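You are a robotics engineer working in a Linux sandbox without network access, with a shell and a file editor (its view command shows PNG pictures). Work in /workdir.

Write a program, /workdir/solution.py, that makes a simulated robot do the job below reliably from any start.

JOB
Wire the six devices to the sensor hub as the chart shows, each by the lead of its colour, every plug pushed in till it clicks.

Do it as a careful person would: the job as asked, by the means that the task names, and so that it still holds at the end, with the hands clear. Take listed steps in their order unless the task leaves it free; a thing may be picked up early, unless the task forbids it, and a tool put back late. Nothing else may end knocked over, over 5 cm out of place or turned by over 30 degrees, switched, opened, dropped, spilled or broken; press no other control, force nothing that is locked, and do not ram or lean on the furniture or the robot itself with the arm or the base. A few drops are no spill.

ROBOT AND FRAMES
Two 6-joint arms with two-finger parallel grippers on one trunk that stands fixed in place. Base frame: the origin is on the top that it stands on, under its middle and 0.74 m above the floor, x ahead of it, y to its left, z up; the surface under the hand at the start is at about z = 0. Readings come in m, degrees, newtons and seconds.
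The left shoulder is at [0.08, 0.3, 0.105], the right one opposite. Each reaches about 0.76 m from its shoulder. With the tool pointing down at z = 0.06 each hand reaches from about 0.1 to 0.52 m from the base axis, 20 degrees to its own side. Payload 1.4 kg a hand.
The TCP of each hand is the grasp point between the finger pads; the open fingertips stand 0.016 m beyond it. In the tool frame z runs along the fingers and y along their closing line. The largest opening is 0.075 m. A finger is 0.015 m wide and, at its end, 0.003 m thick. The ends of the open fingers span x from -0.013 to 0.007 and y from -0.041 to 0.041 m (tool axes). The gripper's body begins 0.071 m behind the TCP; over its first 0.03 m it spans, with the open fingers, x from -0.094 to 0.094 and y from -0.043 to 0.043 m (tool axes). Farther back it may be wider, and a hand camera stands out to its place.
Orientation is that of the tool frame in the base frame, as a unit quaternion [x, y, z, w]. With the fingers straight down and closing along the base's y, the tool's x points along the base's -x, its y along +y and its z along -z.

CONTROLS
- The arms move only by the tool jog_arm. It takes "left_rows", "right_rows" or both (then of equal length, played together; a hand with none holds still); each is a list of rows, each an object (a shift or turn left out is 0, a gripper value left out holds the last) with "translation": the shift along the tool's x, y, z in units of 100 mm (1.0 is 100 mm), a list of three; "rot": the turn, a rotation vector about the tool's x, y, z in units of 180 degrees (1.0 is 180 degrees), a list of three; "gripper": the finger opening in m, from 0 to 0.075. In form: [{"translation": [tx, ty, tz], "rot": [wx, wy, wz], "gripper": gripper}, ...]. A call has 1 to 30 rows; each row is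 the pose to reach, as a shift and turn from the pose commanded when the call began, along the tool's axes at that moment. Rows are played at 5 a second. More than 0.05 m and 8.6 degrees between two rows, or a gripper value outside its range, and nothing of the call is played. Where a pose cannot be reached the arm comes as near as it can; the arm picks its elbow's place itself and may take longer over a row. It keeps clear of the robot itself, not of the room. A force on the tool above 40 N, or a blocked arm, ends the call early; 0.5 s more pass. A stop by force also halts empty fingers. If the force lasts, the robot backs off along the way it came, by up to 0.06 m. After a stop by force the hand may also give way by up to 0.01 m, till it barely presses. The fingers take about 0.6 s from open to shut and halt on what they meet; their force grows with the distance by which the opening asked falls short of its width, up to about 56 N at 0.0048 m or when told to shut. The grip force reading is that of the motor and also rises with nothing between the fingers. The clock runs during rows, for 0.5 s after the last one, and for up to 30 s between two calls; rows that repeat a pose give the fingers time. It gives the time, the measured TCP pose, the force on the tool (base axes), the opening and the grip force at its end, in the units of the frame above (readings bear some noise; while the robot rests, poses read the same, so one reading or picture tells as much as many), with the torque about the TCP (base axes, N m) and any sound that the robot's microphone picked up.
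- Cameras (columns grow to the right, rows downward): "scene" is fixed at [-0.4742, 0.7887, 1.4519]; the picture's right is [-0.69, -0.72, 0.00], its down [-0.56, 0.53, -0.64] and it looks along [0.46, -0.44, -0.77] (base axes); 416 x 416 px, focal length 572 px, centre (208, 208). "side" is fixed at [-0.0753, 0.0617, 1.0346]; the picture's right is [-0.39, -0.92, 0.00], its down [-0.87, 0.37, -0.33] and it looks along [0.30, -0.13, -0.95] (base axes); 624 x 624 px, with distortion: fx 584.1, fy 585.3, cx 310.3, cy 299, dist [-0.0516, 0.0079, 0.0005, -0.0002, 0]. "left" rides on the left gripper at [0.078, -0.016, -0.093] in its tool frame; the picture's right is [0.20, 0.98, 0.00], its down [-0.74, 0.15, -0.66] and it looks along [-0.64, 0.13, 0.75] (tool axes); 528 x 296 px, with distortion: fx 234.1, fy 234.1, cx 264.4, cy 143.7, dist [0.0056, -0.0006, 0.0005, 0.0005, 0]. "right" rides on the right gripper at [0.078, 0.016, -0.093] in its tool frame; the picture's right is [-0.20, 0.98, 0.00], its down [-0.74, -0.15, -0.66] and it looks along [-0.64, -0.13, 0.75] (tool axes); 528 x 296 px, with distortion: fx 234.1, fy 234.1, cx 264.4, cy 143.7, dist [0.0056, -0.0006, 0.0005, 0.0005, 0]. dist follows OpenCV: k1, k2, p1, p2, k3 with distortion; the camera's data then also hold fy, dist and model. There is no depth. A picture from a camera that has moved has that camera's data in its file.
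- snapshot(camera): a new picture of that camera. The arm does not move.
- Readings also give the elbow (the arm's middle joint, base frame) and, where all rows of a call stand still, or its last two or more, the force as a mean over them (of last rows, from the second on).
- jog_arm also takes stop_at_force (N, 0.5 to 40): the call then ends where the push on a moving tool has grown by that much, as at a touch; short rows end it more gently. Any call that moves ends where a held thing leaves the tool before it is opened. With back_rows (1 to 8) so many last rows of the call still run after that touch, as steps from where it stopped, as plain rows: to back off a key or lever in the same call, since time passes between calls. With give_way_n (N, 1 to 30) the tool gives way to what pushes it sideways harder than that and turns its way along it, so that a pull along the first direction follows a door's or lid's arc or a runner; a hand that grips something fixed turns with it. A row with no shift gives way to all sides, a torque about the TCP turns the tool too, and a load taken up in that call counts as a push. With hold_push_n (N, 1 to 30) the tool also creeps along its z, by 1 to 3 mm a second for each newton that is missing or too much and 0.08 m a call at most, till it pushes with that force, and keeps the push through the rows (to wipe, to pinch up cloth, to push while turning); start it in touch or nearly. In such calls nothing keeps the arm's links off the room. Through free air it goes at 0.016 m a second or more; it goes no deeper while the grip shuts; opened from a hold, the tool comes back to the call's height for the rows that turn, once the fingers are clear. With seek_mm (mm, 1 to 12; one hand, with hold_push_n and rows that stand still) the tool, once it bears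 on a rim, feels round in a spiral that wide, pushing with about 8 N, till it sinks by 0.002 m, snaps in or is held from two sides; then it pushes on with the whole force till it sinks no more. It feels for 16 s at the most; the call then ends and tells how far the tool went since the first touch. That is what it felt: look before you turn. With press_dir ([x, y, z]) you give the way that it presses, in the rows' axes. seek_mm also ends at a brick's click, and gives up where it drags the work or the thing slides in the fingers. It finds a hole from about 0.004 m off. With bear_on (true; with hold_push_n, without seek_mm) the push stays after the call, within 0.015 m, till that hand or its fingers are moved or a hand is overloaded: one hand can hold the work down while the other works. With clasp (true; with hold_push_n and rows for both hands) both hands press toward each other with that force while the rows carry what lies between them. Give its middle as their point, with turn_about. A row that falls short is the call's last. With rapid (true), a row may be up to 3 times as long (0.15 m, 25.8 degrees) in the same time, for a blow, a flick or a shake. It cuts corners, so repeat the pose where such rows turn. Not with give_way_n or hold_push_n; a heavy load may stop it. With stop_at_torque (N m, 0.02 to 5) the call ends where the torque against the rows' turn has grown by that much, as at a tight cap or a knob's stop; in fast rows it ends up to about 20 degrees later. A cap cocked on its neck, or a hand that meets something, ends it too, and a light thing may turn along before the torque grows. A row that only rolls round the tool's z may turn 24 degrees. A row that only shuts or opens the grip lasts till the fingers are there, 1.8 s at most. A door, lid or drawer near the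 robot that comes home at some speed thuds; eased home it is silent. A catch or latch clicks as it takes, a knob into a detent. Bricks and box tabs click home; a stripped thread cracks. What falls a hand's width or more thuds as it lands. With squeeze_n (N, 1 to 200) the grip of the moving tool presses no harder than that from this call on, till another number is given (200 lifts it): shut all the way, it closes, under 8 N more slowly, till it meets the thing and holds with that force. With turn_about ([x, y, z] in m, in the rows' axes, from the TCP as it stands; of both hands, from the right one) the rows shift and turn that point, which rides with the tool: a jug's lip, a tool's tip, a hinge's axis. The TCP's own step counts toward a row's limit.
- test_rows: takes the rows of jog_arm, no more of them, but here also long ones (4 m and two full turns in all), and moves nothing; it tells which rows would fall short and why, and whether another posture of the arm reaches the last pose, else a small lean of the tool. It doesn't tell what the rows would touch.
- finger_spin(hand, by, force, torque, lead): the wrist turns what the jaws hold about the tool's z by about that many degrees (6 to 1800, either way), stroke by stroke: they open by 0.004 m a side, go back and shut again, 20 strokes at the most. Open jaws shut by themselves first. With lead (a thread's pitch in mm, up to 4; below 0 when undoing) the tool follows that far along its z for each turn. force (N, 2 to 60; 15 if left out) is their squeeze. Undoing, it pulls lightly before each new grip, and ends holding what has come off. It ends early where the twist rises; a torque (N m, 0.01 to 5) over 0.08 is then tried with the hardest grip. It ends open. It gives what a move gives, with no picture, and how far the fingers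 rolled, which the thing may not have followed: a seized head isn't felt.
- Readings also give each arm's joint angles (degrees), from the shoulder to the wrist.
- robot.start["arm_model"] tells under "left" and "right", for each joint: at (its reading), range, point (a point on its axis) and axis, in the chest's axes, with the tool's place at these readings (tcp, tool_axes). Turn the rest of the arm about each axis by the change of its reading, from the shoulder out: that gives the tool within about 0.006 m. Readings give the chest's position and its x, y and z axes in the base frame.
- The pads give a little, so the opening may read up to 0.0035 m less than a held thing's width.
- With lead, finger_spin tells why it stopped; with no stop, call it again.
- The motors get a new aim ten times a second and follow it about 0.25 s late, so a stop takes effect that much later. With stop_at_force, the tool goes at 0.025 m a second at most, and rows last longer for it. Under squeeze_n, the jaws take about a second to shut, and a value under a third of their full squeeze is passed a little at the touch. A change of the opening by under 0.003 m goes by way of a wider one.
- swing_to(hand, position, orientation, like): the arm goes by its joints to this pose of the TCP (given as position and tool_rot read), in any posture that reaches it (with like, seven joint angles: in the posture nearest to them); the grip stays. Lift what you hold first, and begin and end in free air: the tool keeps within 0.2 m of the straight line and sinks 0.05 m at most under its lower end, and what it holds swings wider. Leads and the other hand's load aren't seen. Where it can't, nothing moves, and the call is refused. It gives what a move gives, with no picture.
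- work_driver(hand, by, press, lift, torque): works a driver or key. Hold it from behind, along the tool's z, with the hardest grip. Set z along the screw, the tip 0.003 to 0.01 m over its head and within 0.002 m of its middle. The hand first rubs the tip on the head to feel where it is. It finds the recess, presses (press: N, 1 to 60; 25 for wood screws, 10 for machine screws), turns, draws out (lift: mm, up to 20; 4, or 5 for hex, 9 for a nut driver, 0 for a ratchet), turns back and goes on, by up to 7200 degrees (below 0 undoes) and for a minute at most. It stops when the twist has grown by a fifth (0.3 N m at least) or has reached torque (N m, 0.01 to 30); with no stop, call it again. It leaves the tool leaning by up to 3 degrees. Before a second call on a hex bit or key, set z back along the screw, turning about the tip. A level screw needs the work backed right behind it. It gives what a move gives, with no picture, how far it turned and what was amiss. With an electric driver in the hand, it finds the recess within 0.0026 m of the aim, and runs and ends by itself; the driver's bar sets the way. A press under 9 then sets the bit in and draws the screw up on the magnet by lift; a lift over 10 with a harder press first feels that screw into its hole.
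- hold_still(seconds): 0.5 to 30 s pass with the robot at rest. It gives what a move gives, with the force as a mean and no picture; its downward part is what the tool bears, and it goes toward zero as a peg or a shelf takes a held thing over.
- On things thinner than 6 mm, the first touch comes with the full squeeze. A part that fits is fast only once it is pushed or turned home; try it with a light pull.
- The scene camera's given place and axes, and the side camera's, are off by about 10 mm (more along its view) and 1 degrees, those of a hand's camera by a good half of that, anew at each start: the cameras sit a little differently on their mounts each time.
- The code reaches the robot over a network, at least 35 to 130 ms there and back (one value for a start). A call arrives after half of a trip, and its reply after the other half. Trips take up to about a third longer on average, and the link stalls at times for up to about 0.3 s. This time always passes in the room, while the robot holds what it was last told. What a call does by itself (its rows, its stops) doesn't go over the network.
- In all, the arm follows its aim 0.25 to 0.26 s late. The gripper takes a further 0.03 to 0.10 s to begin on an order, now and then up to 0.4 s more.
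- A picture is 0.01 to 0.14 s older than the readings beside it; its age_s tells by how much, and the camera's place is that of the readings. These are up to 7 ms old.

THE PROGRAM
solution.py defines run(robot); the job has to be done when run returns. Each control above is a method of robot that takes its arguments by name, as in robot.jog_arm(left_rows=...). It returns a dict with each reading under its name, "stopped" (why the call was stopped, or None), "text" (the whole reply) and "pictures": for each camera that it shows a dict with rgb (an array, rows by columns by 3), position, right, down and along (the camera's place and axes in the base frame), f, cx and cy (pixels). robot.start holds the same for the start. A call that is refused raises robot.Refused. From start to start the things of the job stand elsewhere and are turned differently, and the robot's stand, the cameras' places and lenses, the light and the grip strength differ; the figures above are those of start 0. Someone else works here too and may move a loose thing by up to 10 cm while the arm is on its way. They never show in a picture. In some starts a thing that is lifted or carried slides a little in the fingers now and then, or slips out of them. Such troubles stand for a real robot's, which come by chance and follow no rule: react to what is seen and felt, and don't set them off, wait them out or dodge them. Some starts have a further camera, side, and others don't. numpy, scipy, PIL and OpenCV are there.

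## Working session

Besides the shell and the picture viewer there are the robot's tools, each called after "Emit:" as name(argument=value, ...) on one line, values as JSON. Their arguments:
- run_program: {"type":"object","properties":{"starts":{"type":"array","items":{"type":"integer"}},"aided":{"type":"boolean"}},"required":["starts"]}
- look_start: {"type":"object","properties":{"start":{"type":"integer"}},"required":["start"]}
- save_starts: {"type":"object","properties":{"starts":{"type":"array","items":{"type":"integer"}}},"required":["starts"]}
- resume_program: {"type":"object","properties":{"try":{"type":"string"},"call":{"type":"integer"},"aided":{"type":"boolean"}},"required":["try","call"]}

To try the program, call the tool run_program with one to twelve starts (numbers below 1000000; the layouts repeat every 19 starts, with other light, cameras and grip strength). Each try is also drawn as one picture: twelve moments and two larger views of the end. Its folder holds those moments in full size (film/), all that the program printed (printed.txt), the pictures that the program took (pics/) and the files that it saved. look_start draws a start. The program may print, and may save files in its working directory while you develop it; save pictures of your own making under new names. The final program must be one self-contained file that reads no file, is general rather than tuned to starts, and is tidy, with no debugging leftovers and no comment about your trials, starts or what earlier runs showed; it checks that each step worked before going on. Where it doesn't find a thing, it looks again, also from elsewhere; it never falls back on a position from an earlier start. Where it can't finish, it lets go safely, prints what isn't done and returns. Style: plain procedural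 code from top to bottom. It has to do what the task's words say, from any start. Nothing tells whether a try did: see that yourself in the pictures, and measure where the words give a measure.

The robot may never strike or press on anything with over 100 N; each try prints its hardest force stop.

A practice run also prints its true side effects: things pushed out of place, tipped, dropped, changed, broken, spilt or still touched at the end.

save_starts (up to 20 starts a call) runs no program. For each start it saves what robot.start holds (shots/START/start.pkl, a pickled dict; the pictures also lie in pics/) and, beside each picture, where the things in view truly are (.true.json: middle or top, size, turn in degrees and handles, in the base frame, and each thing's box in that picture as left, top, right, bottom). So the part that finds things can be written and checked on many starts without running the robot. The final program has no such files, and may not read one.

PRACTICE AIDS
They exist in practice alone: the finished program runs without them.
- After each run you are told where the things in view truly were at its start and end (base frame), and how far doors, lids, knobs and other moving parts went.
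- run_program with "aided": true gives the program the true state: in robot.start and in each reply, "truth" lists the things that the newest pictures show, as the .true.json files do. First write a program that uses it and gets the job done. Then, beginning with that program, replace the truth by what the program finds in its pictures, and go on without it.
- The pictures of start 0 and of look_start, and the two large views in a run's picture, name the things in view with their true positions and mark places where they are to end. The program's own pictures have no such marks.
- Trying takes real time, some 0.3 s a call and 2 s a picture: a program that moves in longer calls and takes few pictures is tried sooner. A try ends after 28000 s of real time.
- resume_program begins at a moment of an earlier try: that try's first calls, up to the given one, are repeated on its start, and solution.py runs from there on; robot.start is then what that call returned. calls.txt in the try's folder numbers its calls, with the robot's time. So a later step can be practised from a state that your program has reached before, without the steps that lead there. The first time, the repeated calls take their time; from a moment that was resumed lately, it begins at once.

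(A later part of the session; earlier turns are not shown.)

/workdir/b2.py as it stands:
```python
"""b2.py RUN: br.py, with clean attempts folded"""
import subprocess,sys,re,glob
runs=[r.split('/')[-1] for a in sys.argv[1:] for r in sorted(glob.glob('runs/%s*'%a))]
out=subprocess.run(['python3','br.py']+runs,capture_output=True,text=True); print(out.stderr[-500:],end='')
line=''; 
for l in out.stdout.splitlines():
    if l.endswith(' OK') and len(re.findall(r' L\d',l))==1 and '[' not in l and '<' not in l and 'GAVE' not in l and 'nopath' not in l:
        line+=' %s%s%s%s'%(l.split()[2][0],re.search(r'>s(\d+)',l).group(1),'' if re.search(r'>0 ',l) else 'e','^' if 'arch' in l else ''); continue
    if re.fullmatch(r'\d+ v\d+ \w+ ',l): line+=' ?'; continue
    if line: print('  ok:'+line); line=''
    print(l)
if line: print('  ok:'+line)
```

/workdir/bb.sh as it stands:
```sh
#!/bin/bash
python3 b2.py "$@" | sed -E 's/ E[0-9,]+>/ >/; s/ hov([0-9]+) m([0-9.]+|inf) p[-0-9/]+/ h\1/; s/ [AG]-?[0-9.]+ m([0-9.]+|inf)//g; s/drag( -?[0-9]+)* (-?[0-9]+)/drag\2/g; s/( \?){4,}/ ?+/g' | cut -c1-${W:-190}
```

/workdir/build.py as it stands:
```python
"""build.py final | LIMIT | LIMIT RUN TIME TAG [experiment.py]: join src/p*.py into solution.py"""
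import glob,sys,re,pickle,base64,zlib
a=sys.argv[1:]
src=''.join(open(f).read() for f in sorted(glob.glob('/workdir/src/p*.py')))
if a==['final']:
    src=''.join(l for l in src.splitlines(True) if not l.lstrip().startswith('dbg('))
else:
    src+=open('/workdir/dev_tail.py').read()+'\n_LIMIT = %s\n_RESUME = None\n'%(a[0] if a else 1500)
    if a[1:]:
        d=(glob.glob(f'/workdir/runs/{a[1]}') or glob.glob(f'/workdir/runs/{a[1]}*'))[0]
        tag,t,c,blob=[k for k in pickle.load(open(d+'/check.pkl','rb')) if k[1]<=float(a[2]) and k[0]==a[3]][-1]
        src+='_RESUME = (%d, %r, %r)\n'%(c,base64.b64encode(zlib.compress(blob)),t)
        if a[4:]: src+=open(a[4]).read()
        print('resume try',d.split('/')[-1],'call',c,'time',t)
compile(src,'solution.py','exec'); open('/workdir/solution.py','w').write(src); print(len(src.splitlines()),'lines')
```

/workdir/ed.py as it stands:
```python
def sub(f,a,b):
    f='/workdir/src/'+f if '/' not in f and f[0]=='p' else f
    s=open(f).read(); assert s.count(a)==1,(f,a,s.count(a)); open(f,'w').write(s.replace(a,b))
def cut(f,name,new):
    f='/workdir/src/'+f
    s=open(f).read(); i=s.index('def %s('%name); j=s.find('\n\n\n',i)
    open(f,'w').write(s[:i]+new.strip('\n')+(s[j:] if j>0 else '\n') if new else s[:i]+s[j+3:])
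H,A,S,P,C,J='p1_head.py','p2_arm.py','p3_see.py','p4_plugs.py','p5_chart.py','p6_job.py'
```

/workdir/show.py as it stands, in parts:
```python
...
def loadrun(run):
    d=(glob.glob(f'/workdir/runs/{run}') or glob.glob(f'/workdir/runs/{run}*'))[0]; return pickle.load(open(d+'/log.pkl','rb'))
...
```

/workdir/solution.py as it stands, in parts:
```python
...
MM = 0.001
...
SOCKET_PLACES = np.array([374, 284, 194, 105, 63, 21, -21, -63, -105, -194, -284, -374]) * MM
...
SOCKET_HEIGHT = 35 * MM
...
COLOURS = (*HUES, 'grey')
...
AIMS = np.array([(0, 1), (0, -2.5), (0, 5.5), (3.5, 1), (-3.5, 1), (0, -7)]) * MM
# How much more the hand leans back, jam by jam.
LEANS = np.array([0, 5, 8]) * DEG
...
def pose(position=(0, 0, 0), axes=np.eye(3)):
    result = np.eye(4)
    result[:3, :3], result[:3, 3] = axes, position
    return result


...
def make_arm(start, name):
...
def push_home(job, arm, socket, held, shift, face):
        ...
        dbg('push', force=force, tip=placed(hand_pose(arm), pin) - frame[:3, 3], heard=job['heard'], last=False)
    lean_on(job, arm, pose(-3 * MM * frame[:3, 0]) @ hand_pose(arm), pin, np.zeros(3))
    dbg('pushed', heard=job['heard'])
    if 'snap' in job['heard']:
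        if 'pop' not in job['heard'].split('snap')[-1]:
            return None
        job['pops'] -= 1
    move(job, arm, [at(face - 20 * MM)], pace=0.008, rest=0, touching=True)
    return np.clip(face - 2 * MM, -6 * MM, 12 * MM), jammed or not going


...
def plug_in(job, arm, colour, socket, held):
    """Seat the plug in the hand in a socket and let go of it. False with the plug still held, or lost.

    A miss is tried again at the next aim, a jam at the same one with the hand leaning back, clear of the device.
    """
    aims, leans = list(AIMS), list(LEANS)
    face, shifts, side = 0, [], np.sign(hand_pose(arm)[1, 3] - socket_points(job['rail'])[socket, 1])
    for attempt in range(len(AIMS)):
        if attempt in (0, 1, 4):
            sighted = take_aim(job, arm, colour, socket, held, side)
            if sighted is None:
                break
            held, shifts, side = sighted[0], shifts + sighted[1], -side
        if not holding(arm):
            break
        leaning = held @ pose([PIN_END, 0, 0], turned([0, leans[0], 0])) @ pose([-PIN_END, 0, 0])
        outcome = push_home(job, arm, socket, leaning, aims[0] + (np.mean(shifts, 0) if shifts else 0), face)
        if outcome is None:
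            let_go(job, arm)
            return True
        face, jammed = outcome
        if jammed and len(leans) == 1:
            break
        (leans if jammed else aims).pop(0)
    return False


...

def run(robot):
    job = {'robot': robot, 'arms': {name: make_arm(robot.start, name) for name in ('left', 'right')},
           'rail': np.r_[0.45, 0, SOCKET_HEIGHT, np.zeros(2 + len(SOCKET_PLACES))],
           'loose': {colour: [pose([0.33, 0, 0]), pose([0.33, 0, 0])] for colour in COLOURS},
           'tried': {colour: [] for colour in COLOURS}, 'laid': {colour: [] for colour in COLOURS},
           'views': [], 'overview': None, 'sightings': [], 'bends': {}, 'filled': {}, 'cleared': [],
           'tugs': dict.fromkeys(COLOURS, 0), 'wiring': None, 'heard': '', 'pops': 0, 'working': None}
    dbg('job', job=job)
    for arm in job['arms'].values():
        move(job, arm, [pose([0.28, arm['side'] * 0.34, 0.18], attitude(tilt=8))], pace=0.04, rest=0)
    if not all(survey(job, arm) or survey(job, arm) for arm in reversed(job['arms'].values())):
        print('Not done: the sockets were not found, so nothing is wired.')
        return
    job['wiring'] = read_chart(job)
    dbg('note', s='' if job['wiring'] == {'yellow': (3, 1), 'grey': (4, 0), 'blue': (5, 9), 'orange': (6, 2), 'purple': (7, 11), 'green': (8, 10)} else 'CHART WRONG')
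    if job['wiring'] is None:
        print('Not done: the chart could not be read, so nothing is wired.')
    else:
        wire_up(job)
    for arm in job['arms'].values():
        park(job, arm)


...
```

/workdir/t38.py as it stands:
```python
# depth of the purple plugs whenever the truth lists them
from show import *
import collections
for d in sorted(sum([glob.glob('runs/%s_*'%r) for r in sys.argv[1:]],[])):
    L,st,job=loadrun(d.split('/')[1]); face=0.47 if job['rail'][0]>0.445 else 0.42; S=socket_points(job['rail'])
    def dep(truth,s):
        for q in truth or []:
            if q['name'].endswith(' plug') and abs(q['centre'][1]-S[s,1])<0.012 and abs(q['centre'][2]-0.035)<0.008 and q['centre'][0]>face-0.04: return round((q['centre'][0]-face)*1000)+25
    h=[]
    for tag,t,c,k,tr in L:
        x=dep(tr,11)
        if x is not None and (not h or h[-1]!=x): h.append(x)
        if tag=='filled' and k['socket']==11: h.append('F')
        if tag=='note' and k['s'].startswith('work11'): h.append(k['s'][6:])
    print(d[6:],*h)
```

Emit:
run_program(starts=[191,193,194,195,196,197,198,199,154,152,156,165], aided=true)

```text
start 191: the program ran to its end; ended at 1383 s after 1188 calls; force stops 0; side effects: none; picture: runs/043_start191/film.png
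truly, at the start (base frame, m): grey lead middle [0.175, 0.083, 0.003]; grey plug middle [0.262, 0.158, 0.007], turned -69.0 degrees; grey plug middle [0.29, 0.141, 0.007], turned -52.0 degrees; yellow lead middle [0.179, -0.015, 0.005]; yellow plug middle [0.3, 0.01, 0.007], turned 106.0 degrees; yellow plug middle [0.29, -0.049, 0.008], turned 64.0 degrees; orange lead middle [0.241, 0.283, 0.003]; orange plug middle [0.368, 0.292, 0.007], turned -100.0 degrees; orange plug middle [0.356, 0.229, 0.007], turned -100.0 degrees; blue lead middle [0.24, -0.281, 0.005]; blue plug middle [0.364, -0.244, 0.007], turned -83.0 degrees; blue plug middle [0.36, -0.302, 0.007], turned -87.0 degrees; green lead middle [0.191, -0.361, 0.004]; green plug middle [0.308, -0.404, 0.007], turned -122.0 degrees; green plug middle [0.274, -0.458, 0.007], turned -125.0 degrees; purple lead middle [0.252, -0.171, 0.003]
truly, at the end (base frame, m): grey lead middle [0.32, 0.131, 0.023]; grey plug middle [0.405, -0.025, 0.034], turned -90.0 degrees; grey plug middle [0.405, 0.287, 0.035], turned 79.0 degrees; yellow lead middle [0.291, 0.105, 0.019]; yellow plug middle [0.405, 0.017, 0.035], turned 90.0 degrees; yellow plug middle [0.405, 0.197, 0.035], turned 90.0 degrees; orange lead middle [0.294, -0.002, 0.02]; orange plug middle [0.405, 0.107, 0.035], turned -90.0 degrees; orange plug middle [0.405, -0.109, 0.035], turned -90.0 degrees; blue lead middle [0.3, -0.181, 0.024]; blue plug middle [0.405, -0.283, 0.034], turned 91.0 degrees; blue plug middle [0.405, -0.067, 0.034], turned -90.0 degrees; green lead middle [0.328, -0.269, 0.04]; green plug middle [0.405, -0.373, 0.035], turned 90.0 degrees; green plug middle [0.405, -0.193, 0.035], turned 90.0 degrees; purple lead middle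 [0.318, -0.302, 0.021]
filled 12 clock 1383.0

start 193: the program ran to its end; ended at 1019 s after 875 calls; force stops 0; side effects: none; picture: runs/043_start193/film.png
truly, at the start (base frame, m): grey lead middle [0.203, 0.162, 0.003]; grey plug middle [0.319, 0.213, 0.007], turned -81.0 degrees; grey plug middle [0.329, 0.15, 0.007], turned -81.0 degrees; yellow lead middle [0.242, 0.024, 0.003]; yellow plug middle [0.353, 0.085, 0.007], turned -76.0 degrees; yellow plug middle [0.369, 0.023, 0.007], turned -76.0 degrees; orange lead middle [0.258, 0.301, 0.003]; orange plug middle [0.347, 0.392, 0.007], turned -59.0 degrees; orange plug middle [0.379, 0.337, 0.007], turned -59.0 degrees; blue lead middle [0.244, -0.222, 0.003]; blue plug middle [0.357, -0.166, 0.007], turned -78.0 degrees; blue plug middle [0.37, -0.228, 0.007], turned -78.0 degrees; green lead middle [0.232, -0.323, 0.003]; green plug middle [0.35, -0.277, 0.007], turned -84.0 degrees; green plug middle [0.358, -0.341, 0.007], turned -84.0 degrees; purple lead middle [0.169, -0.091, 0.003]
truly, at the end (base frame, m): grey lead middle [0.317, 0.23, 0.018]; grey plug middle [0.405, 0.387, 0.035], turned -90.0 degrees; grey plug middle [0.405, 0.075, 0.035], turned -90.0 degrees; yellow lead middle [0.299, 0.198, 0.026]; yellow plug middle [0.405, 0.117, 0.034], turned -90.0 degrees; yellow plug middle [0.405, 0.297, 0.035], turned -90.0 degrees; orange lead middle [0.302, 0.107, 0.027]; orange plug middle [0.405, -0.009, 0.034], turned -91.0 degrees; orange plug middle [0.405, 0.207, 0.035], turned -90.0 degrees; blue lead middle [0.307, -0.076, 0.025]; blue plug middle [0.405, -0.183, 0.035], turned -91.0 degrees; blue plug middle [0.405, 0.033, 0.034], turned -90.0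 degrees; green lead middle [0.294, -0.202, 0.018]; green plug middle [0.405, -0.093, 0.035], turned -90.0 degrees; green plug middle [0.405, -0.273, 0.035], turned -91.0 degrees; purple lead middle [0.319, -0.202, 0.026]
filled 12 clock 1018.5

start 194: the program ran to its end; ended at 1070 s after 888 calls; force stops 1, the hardest at 40 N; side effects: none; picture: runs/043_start194/film.png
truly, at the start (base frame, m): grey lead middle [0.282, 0.135, 0.003]; grey plug middle [0.385, 0.208, 0.007], turned -70.0 degrees; grey plug middle [0.407, 0.148, 0.007], turned -70.0 degrees; yellow lead middle [0.24, -0.044, 0.003]; yellow plug middle [0.341, 0.031, 0.007], turned -66.0 degrees; yellow plug middle [0.366, -0.025, 0.007], turned -68.0 degrees; orange lead middle [0.274, 0.36, 0.003]; orange plug middle [0.394, 0.32, 0.007], turned -123.0 degrees; orange plug middle [0.36, 0.266, 0.007], turned -123.0 degrees; blue lead middle [0.259, -0.155, 0.005]; blue plug middle [0.385, -0.179, 0.007], turned -115.0 degrees; blue plug middle [0.355, -0.236, 0.007], turned -113.0 degrees; green lead middle [0.202, -0.344, 0.003]; green plug middle [0.323, -0.305, 0.007], turned -87.0 degrees; green plug middle [0.326, -0.369, 0.007], turned -87.0 degrees; purple lead middle [0.251, -0.079, 0.005]
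truly, at the end (base frame, m): grey lead middle [0.368, 0.18, 0.026]; grey plug middle [0.455, 0.025, 0.035], turned 89.0 degrees; grey plug middle [0.455, 0.337, 0.035], turned -90.0 degrees; yellow lead middle [0.37, 0.146, 0.029]; yellow plug middle [0.455, 0.067, 0.034], turned -90.0 degrees; yellow plug middle [0.455, 0.247, 0.035], turned -90.0 degrees; orange lead middle [0.344, 0.049, 0.018]; orange plug middle [0.455, 0.157, 0.035], turned -89.0 degrees; orange plug middle [0.455, -0.059, 0.034], turned -90.0 degrees; blue lead middle [0.345, -0.126, 0.016]; blue plug middle [0.455, -0.017, 0.035], turned -89.0 degrees; blue plug middle [0.455, -0.233, 0.035], turned -90.0 degrees; green lead middle [0.359, -0.234, 0.019]; green plug middle [0.455, -0.323, 0.035], turned -91.0 degrees; green plug middle [0.455, -0.143, 0.035], turned -90.0 degrees; purple lead middle [0.373, -0.255, 0.029]
filled 12 clock 1070.3

start 195: the program ran to its end; ended at 1079 s after 940 calls; force stops 0; side effects: none; picture: runs/043_start195/film.png
truly, at the start (base frame, m): grey lead middle [0.215, 0.187, 0.003]; grey plug middle [0.339, 0.214, 0.007], turned -92.0 degrees; grey plug middle [0.336, 0.15, 0.007], turned -92.0 degrees; yellow lead middle [0.291, 0.04, 0.003]; yellow plug middle [0.417, 0.054, 0.007], turned -98.0 degrees; yellow plug middle [0.407, -0.01, 0.007], turned -98.0 degrees; orange lead middle [0.292, 0.327, 0.003]; orange plug middle [0.409, 0.376, 0.007], turned -82.0 degrees; orange plug middle [0.418, 0.313, 0.007], turned -82.0 degrees; blue lead middle [0.258, -0.283, 0.003]; blue plug middle [0.375, -0.236, 0.007], turned -83.0 degrees; blue plug middle [0.383, -0.3, 0.007], turned -83.0 degrees; green lead middle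 [0.218, -0.405, 0.003]; green plug middle [0.316, -0.325, 0.007], turned -65.0 degrees; green plug middle [0.343, -0.383, 0.007], turned -65.0 degrees; purple lead middle [0.228, -0.066, 0.003]
truly, at the end (base frame, m): grey lead middle [0.367, 0.181, 0.019]; grey plug middle [0.455, 0.337, 0.035], turned -90.0 degrees; grey plug middle [0.455, 0.025, 0.035], turned -90.0 degrees; yellow lead middle [0.339, 0.155, 0.016]; yellow plug middle [0.455, 0.247, 0.034], turned -90.0 degrees; yellow plug middle [0.455, 0.067, 0.034], turned -90.0 degrees; orange lead middle [0.355, 0.054, 0.027]; orange plug middle [0.455, -0.059, 0.035], turned -90.0 degrees; orange plug middle [0.455, 0.157, 0.034], turned -90.0 degrees; blue lead middle [0.373, -0.131, 0.021]; blue plug middle [0.455, -0.233, 0.035], turned -90.0 degrees; blue plug middle [0.455, -0.017, 0.034], turned -89.0 degrees; green lead middle [0.34, -0.234, 0.016]; green plug middle [0.455, -0.143, 0.035], turned -89.0 degrees; green plug middle [0.455, -0.323, 0.035], turned -90.0 degrees; purple lead middle [0.366, -0.251, 0.023]
filled 12 clock 1078.5

start 196: the program ran to its end; ended at 1127 s after 952 calls; force stops 1, the hardest at 49 N; side effects: none; picture: runs/043_start196/film.png
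truly, at the start (base frame, m): grey lead middle [0.305, 0.175, 0.005]; grey plug middle [0.398, 0.235, 0.008], turned 133.0 degrees; grey plug middle [0.43, 0.189, 0.007], turned 93.0 degrees; yellow lead middle [0.282, 0.06, 0.003]; yellow plug middle [0.41, 0.08, 0.007], turned -90.0 degrees; yellow plug middle [0.399, 0.018, 0.007], turned -99.0 degrees; orange lead middle [0.267, 0.389, 0.003]; orange plug middle [0.391, 0.413, 0.007], turned -93.0 degrees; orange plug middle [0.387, 0.349, 0.007], turned -93.0 degrees; blue lead middle [0.256, -0.155, 0.003]; blue plug middle [0.381, -0.176, 0.007], turned -114.0 degrees; blue plug middle [0.354, -0.235, 0.007], turned -114.0 degrees; green lead middle [0.291, -0.313, 0.003]; green plug middle [0.414, -0.284, 0.007], turned -91.0 degrees; green plug middle [0.412, -0.348, 0.007], turned -91.0 degrees; purple lead middle [0.25, -0.025, 0.003]
truly, at the end (base frame, m): grey lead middle [0.38, 0.229, 0.032]; grey plug middle [0.455, 0.386, 0.035], turned 92.0 degrees; grey plug middle [0.455, 0.075, 0.035], turned 89.0 degrees; yellow lead middle [0.373, 0.215, 0.029]; yellow plug middle [0.455, 0.117, 0.035], turned -90.0 degrees; yellow plug middle [0.455, 0.297, 0.035], turned -90.0 degrees; orange lead middle [0.374, 0.137, 0.034]; orange plug middle [0.455, -0.009, 0.035], turned -91.0 degrees; orange plug middle [0.455, 0.207, 0.034], turned -90.0 degrees; blue lead middle [0.344, -0.074, 0.016]; blue plug middle [0.455, 0.033, 0.034], turned -89.0 degrees; blue plug middle [0.455, -0.183, 0.034], turned -90.0 degrees; green lead middle [0.357, -0.185, 0.021]; green plug middle [0.455, -0.273, 0.035], turned -90.0 degrees; green plug middle [0.455, -0.093, 0.035], turned -90.0 degrees; purple lead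 middle [0.365, -0.206, 0.017]
filled 12 clock 1127.4

start 197: the program ran to its end; ended at 1490 s after 1233 calls; force stops 0; side effects: none; picture: runs/043_start197/film.png
truly, at the start (base frame, m): grey lead middle [0.195, 0.132, 0.005]; grey plug middle [0.286, 0.227, 0.007], turned -57.0 degrees; grey plug middle [0.315, 0.16, 0.011], turned -60.0 degrees; yellow lead middle [0.286, 0.125, 0.003]; yellow plug middle [0.411, 0.139, 0.007], turned -97.0 degrees; yellow plug middle [0.403, 0.076, 0.007], turned -98.0 degrees; orange lead middle [0.27, 0.362, 0.003]; orange plug middle [0.396, 0.374, 0.007], turned -99.0 degrees; orange plug middle [0.387, 0.311, 0.007], turned -99.0 degrees; blue lead middle [0.226, -0.191, 0.003]; blue plug middle [0.347, -0.156, 0.007], turned -89.0 degrees; blue plug middle [0.349, -0.22, 0.007], turned -89.0 degrees; green lead middle [0.276, -0.32, 0.003]; green plug middle [0.402, -0.308, 0.007], turned -99.0 degrees; green plug middle [0.392, -0.371, 0.007], turned -99.0 degrees; purple lead middle [0.266, -0.053, 0.003]
truly, at the end (base frame, m): grey lead middle [0.385, 0.232, 0.028]; grey plug middle [0.454, 0.075, 0.034], turned -89.0 degrees; grey plug middle [0.455, 0.387, 0.035], turned -89.0 degrees; yellow lead middle [0.361, 0.2, 0.017]; yellow plug middle [0.455, 0.117, 0.035], turned -90.0 degrees; yellow plug middle [0.455, 0.297, 0.035], turned -90.0 degrees; orange lead middle [0.353, 0.113, 0.027]; orange plug middle [0.455, -0.009, 0.035], turned -90.0 degrees; orange plug middle [0.455, 0.207, 0.035], turned -90.0 degrees; blue lead middle [0.361, -0.075, 0.019]; blue plug middle [0.455, -0.183, 0.035], turned -90.0 degrees; blue plug middle [0.455, 0.033, 0.035], turned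 -91.0 degrees; green lead middle [0.359, -0.18, 0.019]; green plug middle [0.455, -0.273, 0.035], turned -90.0 degrees; green plug middle [0.455, -0.093, 0.035], turned -90.0 degrees; purple lead middle [0.365, -0.204, 0.016]
filled 12 clock 1490.4

start 198: the program ran to its end; ended at 1406 s after 1182 calls; force stops 0; side effects: none; picture: runs/043_start198/film.png
truly, at the start (base frame, m): grey lead middle [0.19, 0.064, 0.004]; grey plug middle [0.282, 0.151, 0.007], turned -60.0 degrees; grey plug middle [0.313, 0.095, 0.007], turned -63.0 degrees; yellow lead middle [0.29, 0.042, 0.003]; yellow plug middle [0.412, 0.073, 0.007], turned -91.0 degrees; yellow plug middle [0.412, 0.009, 0.007], turned -91.0 degrees; orange lead middle [0.234, 0.338, 0.003]; orange plug middle [0.359, 0.316, 0.007], turned -114.0 degrees; orange plug middle [0.332, 0.258, 0.007], turned -114.0 degrees; blue lead middle [0.265, -0.192, 0.004]; blue plug middle [0.391, -0.184, 0.008], turned -98.0 degrees; blue plug middle [0.379, -0.245, 0.007], turned -101.0 degrees; green lead middle [0.203, -0.311, 0.003]; green plug middle [0.33, -0.313, 0.007], turned -106.0 degrees; green plug middle [0.312, -0.375, 0.007], turned -106.0 degrees; purple lead middle [0.299, -0.145, 0.004]
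truly, at the end (base frame, m): grey lead middle [0.369, 0.172, 0.02]; grey plug middle [0.455, 0.337, 0.035], turned -90.0 degrees; grey plug middle [0.455, 0.025, 0.035], turned -90.0 degrees; yellow lead middle [0.341, 0.157, 0.018]; yellow plug middle [0.455, 0.247, 0.035], turned -89.0 degrees; yellow plug middle [0.455, 0.067, 0.034], turned -89.0 degrees; orange lead middle [0.344, 0.048, 0.018]; orange plug middle [0.455, 0.157, 0.035], turned -90.0 degrees; orange plug middle [0.455, -0.06, 0.035], turned -89.0 degrees; blue lead middle [0.343, -0.127, 0.018]; blue plug middle [0.455, -0.017, 0.034], turned -89.0 degrees; blue plug middle [0.455, -0.233, 0.035], turned -90.0 degrees; green lead middle [0.388, -0.276, 0.025]; green plug middle [0.455, -0.323, 0.035], turned -90.0 degrees; green plug middle [0.455, -0.144, 0.035], turned -88.0 degrees; purple lead middle [0.4, -0.268, 0.024]
filled 12 clock 1405.7

start 199: the program ran to its end; ended at 1221 s after 1002 calls; force stops 0; side effects: none; picture: runs/043_start199/film.png
truly, at the start (base frame, m): grey lead middle [0.242, 0.145, 0.003]; grey plug middle [0.367, 0.169, 0.007], turned -94.0 degrees; grey plug middle [0.362, 0.105, 0.007], turned -94.0 degrees; yellow lead middle [0.226, 0.001, 0.003]; yellow plug middle [0.352, 0.014, 0.007], turned -97.0 degrees; yellow plug middle [0.342, -0.048, 0.007], turned -102.0 degrees; orange lead middle [0.278, 0.226, 0.003]; orange plug middle [0.398, 0.269, 0.007], turned -85.0 degrees; orange plug middle [0.403, 0.205, 0.007], turned -85.0 degrees; blue lead middle [0.218, -0.265, 0.003]; blue plug middle [0.34, -0.23, 0.007], turned -88.0 degrees; blue plug middle [0.341, -0.294, 0.007], turned -88.0 degrees; green lead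 middle [0.283, -0.334, 0.003]; green plug middle [0.414, -0.329, 0.007], turned -113.0 degrees; green plug middle [0.389, -0.388, 0.007], turned -113.0 degrees; purple lead middle [0.2, -0.105, 0.003]
truly, at the end (base frame, m): grey lead middle [0.391, 0.114, 0.023]; grey plug middle [0.455, 0.287, 0.035], turned -89.0 degrees; grey plug middle [0.454, -0.025, 0.036], turned -66.0 degrees; yellow lead middle [0.36, 0.117, 0.015]; yellow plug middle [0.455, 0.017, 0.034], turned -91.0 degrees; yellow plug middle [0.455, 0.197, 0.034], turned -89.0 degrees; orange lead middle [0.392, -0.011, 0.022]; orange plug middle [0.455, -0.109, 0.035], turned -90.0 degrees; orange plug middle [0.455, 0.107, 0.035], turned -90.0 degrees; blue lead middle [0.35, -0.183, 0.03]; blue plug middle [0.455, -0.283, 0.035], turned 89.0 degrees; blue plug middle [0.455, -0.067, 0.035], turned -89.0 degrees; green lead middle [0.342, -0.297, 0.016]; green plug middle [0.455, -0.193, 0.035], turned -90.0 degrees; green plug middle [0.455, -0.373, 0.034], turned -90.0 degrees; purple lead middle [0.374, -0.307, 0.027]
filled 12 clock 1221.3

start 154: the program ran to its end; ended at 1590 s after 1322 calls; force stops 1, the hardest at 41 N; side effects: none; picture: runs/043_start154/film.png
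truly, at the start (base frame, m): grey lead middle [0.229, 0.125, 0.003]; grey plug middle [0.331, 0.201, 0.007], turned -68.0 degrees; grey plug middle [0.355, 0.142, 0.007], turned -68.0 degrees; yellow lead middle [0.231, -0.026, 0.004]; yellow plug middle [0.336, 0.046, 0.007], turned -68.0 degrees; yellow plug middle [0.357, -0.015, 0.007], turned -70.0 degrees; orange lead middle [0.25, 0.3, 0.003]; orange plug middle [0.373, 0.333, 0.007], turned -89.0 degrees; orange plug middle [0.373, 0.269, 0.007], turned -89.0 degrees; blue lead middle [0.256, -0.175, 0.003]; blue plug middle [0.38, -0.201, 0.007], turned -116.0 degrees; blue plug middle [0.351, -0.258, 0.007], turned -116.0 degrees; green lead middle [0.296, -0.382, 0.003]; green plug middle [0.409, -0.324, 0.007], turned -77.0 degrees; green plug middle [0.423, -0.387, 0.007], turned -77.0 degrees; purple lead middle [0.284, -0.093, 0.004]
truly, at the end (base frame, m): grey lead middle [0.377, 0.19, 0.027]; grey plug middle [0.455, 0.337, 0.034], turned -86.0 degrees; grey plug middle [0.455, 0.025, 0.034], turned -90.0 degrees; yellow lead middle [0.352, 0.181, 0.018]; yellow plug middle [0.455, 0.247, 0.034], turned -90.0 degrees; yellow plug middle [0.455, 0.067, 0.035], turned -90.0 degrees; orange lead middle [0.344, 0.048, 0.018]; orange plug middle [0.455, 0.157, 0.035], turned -90.0 degrees; orange plug middle [0.455, -0.059, 0.035], turned -91.0 degrees; blue lead middle [0.348, -0.132, 0.022]; blue plug middle [0.455, -0.233, 0.034], turned 90.0 degrees; blue plug middle [0.455, -0.017, 0.034], turned -90.0 degrees; green lead middle [0.359, -0.234, 0.019]; green plug middle [0.455, -0.323, 0.035], turned -90.0 degrees; green plug middle [0.455, -0.143, 0.035], turned -90.0 degrees; purple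 lead middle [0.374, -0.254, 0.029]
filled 12 clock 1589.7

start 152: the program ran to its end; ended at 1926 s after 1595 calls; force stops 1, the hardest at 40 N; side effects: none; picture: runs/043_start152/film.png
truly, at the start (base frame, m): grey lead middle [0.224, 0.185, 0.003]; grey plug middle [0.345, 0.223, 0.007], turned -88.0 degrees; grey plug middle [0.348, 0.159, 0.007], turned -88.0 degrees; yellow lead middle [0.211, 0.069, 0.004]; yellow plug middle [0.337, 0.093, 0.007], turned -95.0 degrees; yellow plug middle [0.329, 0.024, 0.007], turned -91.0 degrees; orange lead middle [0.22, 0.319, 0.003]; orange plug middle [0.334, 0.373, 0.007], turned -79.0 degrees; orange plug middle [0.347, 0.31, 0.007], turned -79.0 degrees; blue lead middle [0.197, -0.149, 0.003]; blue plug middle [0.317, -0.186, 0.007], turned -122.0 degrees; blue plug middle [0.284, -0.241, 0.007], turned -122.0 degrees; green lead middle [0.213, -0.401, 0.003]; green plug middle [0.318, -0.33, 0.007], turned -70.0 degrees; green plug middle [0.339, -0.39, 0.007], turned -70.0 degrees; purple lead middle [0.259, 0.001, 0.003]
truly, at the end (base frame, m): grey lead middle [0.32, 0.229, 0.035]; grey plug middle [0.405, 0.075, 0.035], turned 90.0 degrees; grey plug middle [0.405, 0.387, 0.035], turned -90.0 degrees; yellow lead middle [0.312, 0.215, 0.024]; yellow plug middle [0.405, 0.117, 0.035], turned -90.0 degrees; yellow plug middle [0.405, 0.297, 0.035], turned -90.0 degrees; orange lead middle [0.294, 0.098, 0.016]; orange plug middle [0.405, 0.207, 0.035], turned -89.0 degrees; orange plug middle [0.405, -0.009, 0.034], turned -90.0 degrees; blue lead middle [0.294, -0.074, 0.017]; blue plug middle [0.405, 0.033, 0.034], turned -89.0 degrees; blue plug middle [0.405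, -0.183, 0.035], turned -90.0 degrees; green lead middle [0.307, -0.182, 0.019]; green plug middle [0.405, -0.273, 0.035], turned -90.0 degrees; green plug middle [0.405, -0.093, 0.035], turned -89.0 degrees; purple lead middle [0.34, -0.211, 0.029]
filled 12 clock 1926.1

start 156: the program ran to its end; ended at 1106 s after 958 calls; force stops 1, the hardest at 40 N; side effects: none; picture: runs/043_start156/film.png
truly, at the start (base frame, m): grey lead middle [0.282, 0.135, 0.003]; grey plug middle [0.385, 0.208, 0.007], turned -70.0 degrees; grey plug middle [0.407, 0.148, 0.007], turned -70.0 degrees; yellow lead middle [0.24, -0.044, 0.003]; yellow plug middle [0.341, 0.031, 0.007], turned -66.0 degrees; yellow plug middle [0.366, -0.025, 0.007], turned -68.0 degrees; orange lead middle [0.274, 0.36, 0.003]; orange plug middle [0.394, 0.32, 0.007], turned -123.0 degrees; orange plug middle [0.36, 0.266, 0.007], turned -123.0 degrees; blue lead middle [0.259, -0.155, 0.005]; blue plug middle [0.385, -0.179, 0.007], turned -115.0 degrees; blue plug middle [0.355, -0.236, 0.007], turned -113.0 degrees; green lead middle [0.202, -0.344, 0.003]; green plug middle [0.323, -0.305, 0.007], turned -87.0 degrees; green plug middle [0.326, -0.369, 0.007], turned -87.0 degrees; purple lead middle [0.251, -0.079, 0.005]
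truly, at the end (base frame, m): grey lead middle [0.371, 0.181, 0.022]; grey plug middle [0.455, 0.336, 0.035], turned -88.0 degrees; grey plug middle [0.455, 0.025, 0.035], turned -91.0 degrees; yellow lead middle [0.385, 0.207, 0.026]; yellow plug middle [0.455, 0.067, 0.034], turned -90.0 degrees; yellow plug middle [0.455, 0.248, 0.035], turned -93.0 degrees; orange lead middle [0.355, 0.053, 0.028]; orange plug middle [0.455, -0.059, 0.035], turned -91.0 degrees; orange plug middle [0.455, 0.157, 0.034], turned -90.0 degrees; blue lead middle [0.35, -0.132, 0.024]; blue plug middle [0.455, -0.233, 0.035], turned 90.0 degrees; blue plug middle [0.455, -0.017, 0.035], turned -90.0 degrees; green lead middle [0.358, -0.232, 0.019]; green plug middle [0.455, -0.323, 0.034], turned -90.0 degrees; green plug middle [0.455, -0.143, 0.035], turned -90.0 degrees; purple lead middle [0.364, -0.257, 0.026]
filled 12 clock 1106.2

start 165: the program ran to its end; ended at 1417 s after 1141 calls; force stops 1, the hardest at 44 N; side effects: none; picture: runs/043_start165/film.png
truly, at the start (base frame, m): grey lead middle [0.253, 0.019, 0.004]; grey plug middle [0.378, 0.043, 0.007], turned -94.0 degrees; grey plug middle [0.373, -0.021, 0.007], turned -94.0 degrees; yellow lead middle [0.267, -0.022, 0.003]; yellow plug middle [0.39, 0.01, 0.007], turned -90.0 degrees; yellow plug middle [0.39, -0.054, 0.007], turned -90.0 degrees; orange lead middle [0.288, 0.117, 0.003]; orange plug middle [0.388, 0.195, 0.007], turned -67.0 degrees; orange plug middle [0.413, 0.136, 0.007], turned -67.0 degrees; blue lead middle [0.298, -0.338, 0.003]; blue plug middle [0.389, -0.249, 0.007], turned -60.0 degrees; blue plug middle [0.421, -0.305, 0.007], turned -60.0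 degrees; green lead middle [0.258, -0.445, 0.003]; green plug middle [0.376, -0.398, 0.007], turned -83.0 degrees; green plug middle [0.384, -0.462, 0.007], turned -83.0 degrees; purple lead middle [0.225, -0.143, 0.003]
truly, at the end (base frame, m): grey lead middle [0.368, 0.129, 0.016]; grey plug middle [0.455, 0.287, 0.035], turned -90.0 degrees; grey plug middle [0.455, -0.025, 0.035], turned -90.0 degrees; yellow lead middle [0.343, 0.111, 0.028]; yellow plug middle [0.455, 0.197, 0.035], turned -89.0 degrees; yellow plug middle [0.455, 0.017, 0.034], turned -81.0 degrees; orange lead middle [0.345, 0.002, 0.016]; orange plug middle [0.455, 0.107, 0.035], turned -90.0 degrees; orange plug middle [0.455, -0.109, 0.035], turned -90.0 degrees; blue lead middle [0.349, -0.183, 0.024]; blue plug middle [0.455, -0.283, 0.035], turned 90.0 degrees; blue plug middle [0.455, -0.067, 0.034], turned -90.0 degrees; green lead middle [0.358, -0.283, 0.019]; green plug middle [0.455, -0.373, 0.035], turned -90.0 degrees; green plug middle [0.455, -0.193, 0.035], turned -90.0 degrees; purple lead middle [0.364, -0.307, 0.022]
filled 12 clock 1417.5
```

```bash
cd /workdir; python3 t37.py 043; python3 t38.py 043; python3 - <<'E'
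from show import *
for run in ('043_start199','043_start165','043_start191'):
    L,st,job=loadrun(run); tr=[x[4] for x in L if x[4]][-1]
    for q in tr:
        if q['name'].endswith('plug') and abs(abs(q['yaw'])-90)>5:
            lead=[l for l in tr if l['name']==q['name'].replace('plug','lead')][0]
            print(run,q,[c for c in lead['corners'] if np.linalg.norm(np.array(c)-q['centre'])<0.04])
E
W=400 ./bb.sh 043_start19{4,6} 043_start15{2,4,6} 043_start165 | grep -E "==| F " | cut -c1-260; ls runs/043_start199 runs/043_start199/film; python3 t39.py 043 2>/dev/null
```

```text
144 [-30.6  -28.79 -25.4  -23.35 -21.38 -18.45 -13.7 ]
[(7, 3), (8, 7), (9, 32), (10, 78)]
[(9, 1), (10, 119)]
[(9, 2), (10, 118)]
[(9, 2), (10, 118)]
('43_start152', 10, -24.1, 7, 10, 10, 10)
('43_start154', 9, -24.1, 8, 10, 10, 10)
('43_start154', 4, -18.7, 7, 10, 10, 10)
('43_start156', 1, -27.5, 8, 10, 10, 10)
('43_start165', 6, -20.1, 8, 10, 10, 10)
('43_start193', 0, -25.8, 8, 10, 10, 10)
('43_start195', 1, -24.4, 8, 10, 10, 10)
('43_start198', 4, -20.6, 7, 10, 10, 10)
('43_start198', 1, -27.1, 8, 10, 10, 10)
('43_start198', 0, -20.0, 8, 10, 10, 10)
43_start152 F :-19True F :15False
43_start154 -1 -6 -5 1 2 4 10 F 10 :15False 10
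43_start156 F :15False
43_start165 F :15False
43_start191 -5 2 3 5 10 F 10 :15False 10
43_start193 F :15False
43_start194 F :15False
43_start195 F :15False
43_start196 F :15False
43_start197 F :15False
43_start198 F :15False
43_start199 -6 0 1 5 10 F 10 :15False 10
043_start199 {'name': 'grey plug', 'centre': [0.454, -0.025, 0.036], 'size': [0.014, 0.014, 0.05], 'yaw': -66.0, 'tilt': 87, 'foot_top_z': [0.027, 0.045]} [[0.432, -0.024, 0.037]]
043_start165 {'name': 'yellow plug', 'centre': [0.455, 0.017, 0.034], 'size': [0.014, 0.014, 0.05], 'yaw': -81.0, 'tilt': 92, 'foot_top_z': [0.026, 0.043]} [[0.432, 0.017, 0.034]]
043_start191 {'name': 'grey plug', 'centre': [0.405, 0.287, 0.035], 'size': [0.014, 0.014, 0.05], 'yaw': 79.0, 'tilt': 91, 'foot_top_z': [0.027, 0.042]} [[0.382, 0.287, 0.035]]
== 043_start194  chart 0.27 1.00  plan y3 g4 o2 y1 b9 b5 p7 g10 g8 p11 o6 g0
464 v53 gree 318,-305 y4 m0.01|322,-371 y4 m0.01 >s10 r h54 >0 [472 F 40 N] L57:-2/1/6/12 OK
== 043_start196  chart 0.26 0.97  plan y3 g4 o2 g0 y1 p7 b9 b5 o6 g10 g8 p11
825 v82 purp 375,-185 y-35 m0.06 >s11 r h83 >26 L86:4/6/13 [864 F 49 N]/8 L88:8/11/17 OK work11:15False work10:15False work9:15False work8:15False work7:15False work6:15False work5:15False work4:15False work3:15False work2:15False work1:15False work0:15False
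== 043_start152  chart 0.30 0.92  plan y3 g4 o2 y1 p7 o6 g0 b9 b5 g10 p11 g8
1454 v126 purp 286,-192 y-41 m0.04 >s11 r h127 >0 L130:9/11/13 L132:6/8/10 L133:6/8/10 L134:6/8/10 L136:6/8 [1561 F 40 N] GAVE/6 L137:5/7/8 down(349,-330,7,0)
== 043_start154  chart 0.23 1.00  plan y3 g4 o2 g0 y1 p7 b9 b5 o6 g10 g8 p11
1168 v99 grey 374,256 y41 m0.16 >s0 l h100 >26 L103:21/24/26 L105:21/23/25 L106:22/24/26 L107:10/24/26 [1270 F 41 N]/22 L109:22/24/26 L110:22/24/26 down(398,314,9,0)
== 043_start156  chart 0.25 0.97  plan y3 g4 o2 y1 b9 b5 p7 g10 g8 p11 o6 g0
493 v53 gree 319,-305 y4 m0.01|322,-369 y4 m0.01 >s10 r h54 >0 [500 F 40 N] L57:0/4/11 OK
== 043_start165  chart 0.28 0.99  plan o2 y3 y1 g4 p7 b9 g10 g8 p11 o6 g0 b5
475 v58 gree 412,-491 y-19 m0.01 >s8 r h59 >0 L62:-2/4/10/15 OK STRESS >s11 SWAP <pop> work7:-15True LIFT(-157,-157) L64:4/7/11 [592 F 44 N]/8 L66:4/7/11/16 OK STRESS >s6 SWAP <pop> work2:-15True LIFT(103,125) L68:2/5/12 OK
runs/043_start199:
calls.txt
check.pkl
film
film.png
log.pkl
pics
printed.txt
solution.py

runs/043_start199/film:
00_0s.png
01_50s.png
02_86s.png
03_141s.png
04_218s.png
05_302s.png
06_464s.png
07_604s.png
08_724s.png
09_861s.png
10_1007s.png
11_1221s.png
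orange 25 ok 24 first 23 pushes 1.12 mean [-3.61  1.28  0.7 ] sd [3.48 3.81 0.94] overview [-2.14  0.76 -0.02] [3.28 3.85 0.25]
yellow 24 ok 24 first 24 pushes 1.00 mean [-3.35  1.32  0.11] sd [2.86 4.21 0.65] overview [-3.    0.08 -0.01] [3.04 4.35 0.41]
green 24 ok 24 first 24 pushes 1.00 mean [-3.58  0.14 -0.89] sd [3.29 3.59 1.03] overview [-3.27 -1.68 -0.09] [2.9  3.08 0.31]
blue 24 ok 24 first 23 pushes 1.08 mean [-2.87  0.38  0.28] sd [3.38 3.74 1.04] overview [-3.67 -0.25 -0.06] [3.85 3.49 0.07]
purple 25 ok 24 first 20 pushes 1.52 mean [-3.84 -1.14  0.04] sd [1.96 3.98 1.63] overview [nan nan nan] [nan nan nan]
grey 26 ok 24 first 21 pushes 1.50 mean [-1.14  0.84 -1.18] sd [5.51 4.09 1.56] overview [-1.06  0.32 -0.1 ] [3.12 4.58 1.38]
43:152 1454 purple v126 m0.04 h0.27 over [nan nan nan] lined [nan nan nan] 6 False
43:154 1052 orange v89 m0.01 h0.01 over [-2.14  0.76 -0.01] lined [-3.43  2.54  0.9 ] 1 False
43:154 1168 grey v99 m0.16 h0.44 over [-0.56 -2.37 -6.15] lined [23.11 -2.63 -6.51] 6 False
43:191  204 purple v34 m0.01 h0.01 over [nan nan nan] lined [nan nan nan] 5 True
43:193  138 grey v26 m0.03 h0.07 over [-3.05  6.06 -0.17] lined [-3.16  4.31 -2.05] 4 True
43:195  155 orange v27 m0.01 h0.01 over [-4.4  -2.42 -0.02] lined [-4.69 -3.57  1.7 ] 4 True
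43:199  357 grey v43 m0.05 h0.04 over [ 1.79 -4.58 -0.07] lined [-3.01 -4.99 -3.11] 4 False
```

View /workdir/runs/043_start199/film.png

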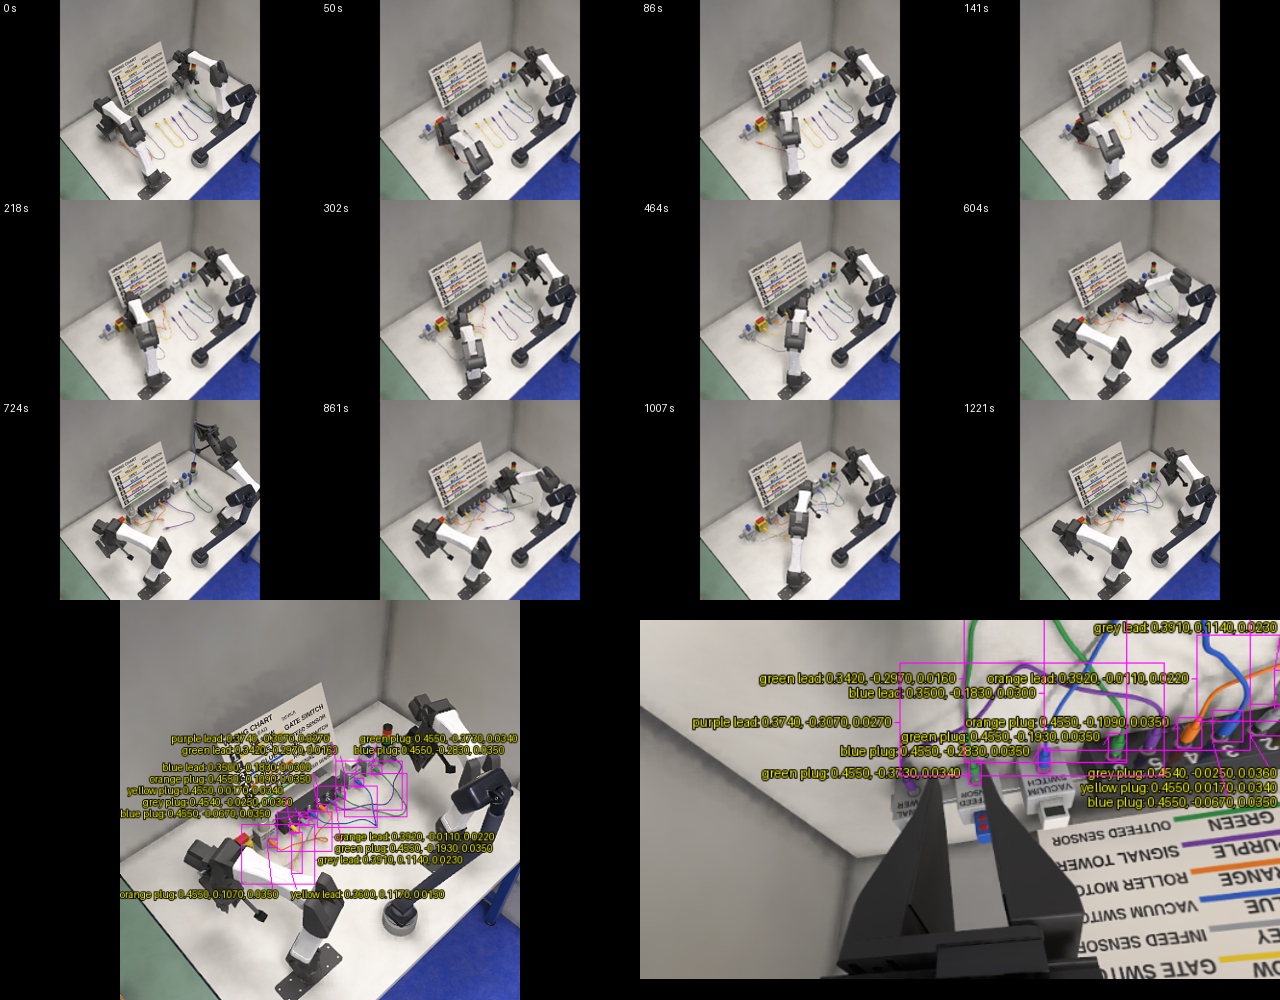

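```bash
cd /workdir && python3 - <<'E'
from ed import *
sub(J,"    return np.clip(face - 2 * MM, -6 * MM, 12 * MM), jammed or not going","    return max(face - 2 * MM, -6 * MM), jammed or not going")
sub(J,"        if jammed and len(leans) == 1:\n","        if face > SLIPPED or (jammed and len(leans) == 1):\n")
sub(H,"# How much more the hand leans back, jam by jam.","# If the pin meets the face that much later than it should, the plug has shifted in the fingers.\nSLIPPED = 12 * MM\n# How much more the hand leans back, jam by jam.")
sub(J,'''def run(robot):
    job = {'robot': robot, 'arms': {name: make_arm(robot.start, name) for name in ('left', 'right')},
           'rail': np.r_[0.45, 0, SOCKET_HEIGHT, np.zeros(2 + len(SOCKET_PLACES))],
           'loose': {colour: [pose([0.33, 0, 0]), pose([0.33, 0, 0])] for colour in COLOURS},
           'tried': {colour: [] for colour in COLOURS}, 'laid': {colour: [] for colour in COLOURS},
           'views': [], 'overview': None, 'sightings': [], 'bends': {}, 'filled': {}, 'cleared': [],
           'tugs': dict.fromkeys(COLOURS, 0), 'wiring': None, 'heard': '', 'pops': 0, 'working': None}
''','''def make_job(robot):
    """All that the program knows. Till the rail and the plugs have been seen, it looks for them straight ahead."""
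    return {
        'robot': robot, 'arms': {name: make_arm(robot.start, name) for name in ('left', 'right')}, 'working': None,
        # The rail's place, the sockets sighted and the views that it is fitted to, and the last view from above.
        'rail': np.r_[0.45, 0, SOCKET_HEIGHT, np.zeros(2 + len(SOCKET_PLACES))],
        'sightings': [], 'views': [], 'overview': None,
        # Each colour's two sockets by the chart, and each filled socket's colour.
        'wiring': None, 'filled': {},
        # For each colour, where its loose plugs were last seen and where its lead turned round at first.
        'loose': {colour: [pose([0.33, 0, 0]), pose([0.33, 0, 0])] for colour in COLOURS}, 'bends': {},
        # What has been tried on each lead, where it was laid down, how often it tugged, which sockets it was moved from.
        'tried': {colour: [] for colour in COLOURS}, 'laid': {colour: [] for colour in COLOURS},
        'tugs': dict.fromkeys(COLOURS, 0), 'cleared': [],
        # The sounds of the present push, and how many plugs have been heard coming out since the last inspection.
        'heard': '', 'pops': 0}


def run(robot):
    job = make_job(robot)
''')
E
python3 lint.py | grep -v shadows; python3 build.py final; grep -n "dbg\|print" solution.py; awk 'length>120' solution.py; python3 -m pyflakes solution.py 2>/dev/null; cat lint.py
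```

```text
unused top set()
long [1736]
1715 lines
844:    """How much darker than the ground each pixel of print is, given the widest stroke in pixels."""
867:    """How well a word, at any size, matches something in a strip of print."""
1681:            print(f'Not done: the {colour} lead is not plugged in at both ends.')
1707:        print('Not done: the sockets were not found, so nothing is wired.')
1711:        print('Not done: the chart could not be read, so nothing is wired.')
        # What has been tried on each lead, where it was laid down, how often it tugged, which sockets it was moved from.
import ast,builtins,sys,glob
src=''.join(open(f).read() for f in sorted(glob.glob('/workdir/src/p*.py'))); t=ast.parse(src)
top={n.name for n in t.body if isinstance(n,ast.FunctionDef)}|{x.id for n in t.body if isinstance(n,ast.Assign) for x in ast.walk(n) if isinstance(x,ast.Name) and isinstance(x.ctx,ast.Store)}|{a.asname or a.name for n in t.body if isinstance(n,(ast.Import,ast.ImportFrom)) for a in n.names}
used=set()
for f in t.body:
    loc={x.id for x in ast.walk(f) if isinstance(x,ast.Name) and isinstance(x.ctx,ast.Store)}|{x.arg for x in ast.walk(f) if isinstance(x,ast.arg)}|{x.name for x in ast.walk(f) if isinstance(x,ast.FunctionDef) and x is not f}
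    loads={x.id for x in ast.walk(f) if isinstance(x,ast.Name) and isinstance(x.ctx,ast.Load)}
    used|=loads
    if isinstance(f,ast.FunctionDef):
        for n in loads-loc-top-set(dir(builtins))-{'dbg'}: print('undefined',f.name,n)
        for n in loc-loads-{'_'}: print('unused',f.name,n)
        for n in loc&top: print('shadows',f.name,n)
print('unused top',top-used-{'run'})
defs={n.name:n for n in t.body if isinstance(n,ast.FunctionDef)}
for c in ast.walk(t):
    if isinstance(c,ast.Call) and isinstance(c.func,ast.Name) and c.func.id in defs and not any(isinstance(a,ast.Starred) for a in c.args):
        d=defs[c.func.id].args; n=len(c.args)+len(c.keywords)
        if not len(d.args)-len(d.defaults)<=n<=len(d.args): print('args',c.func.id,c.lineno)
print('long',[i+1 for i,l in enumerate(src.splitlines()) if len(l)>120 and 'dbg(' not in l])
```

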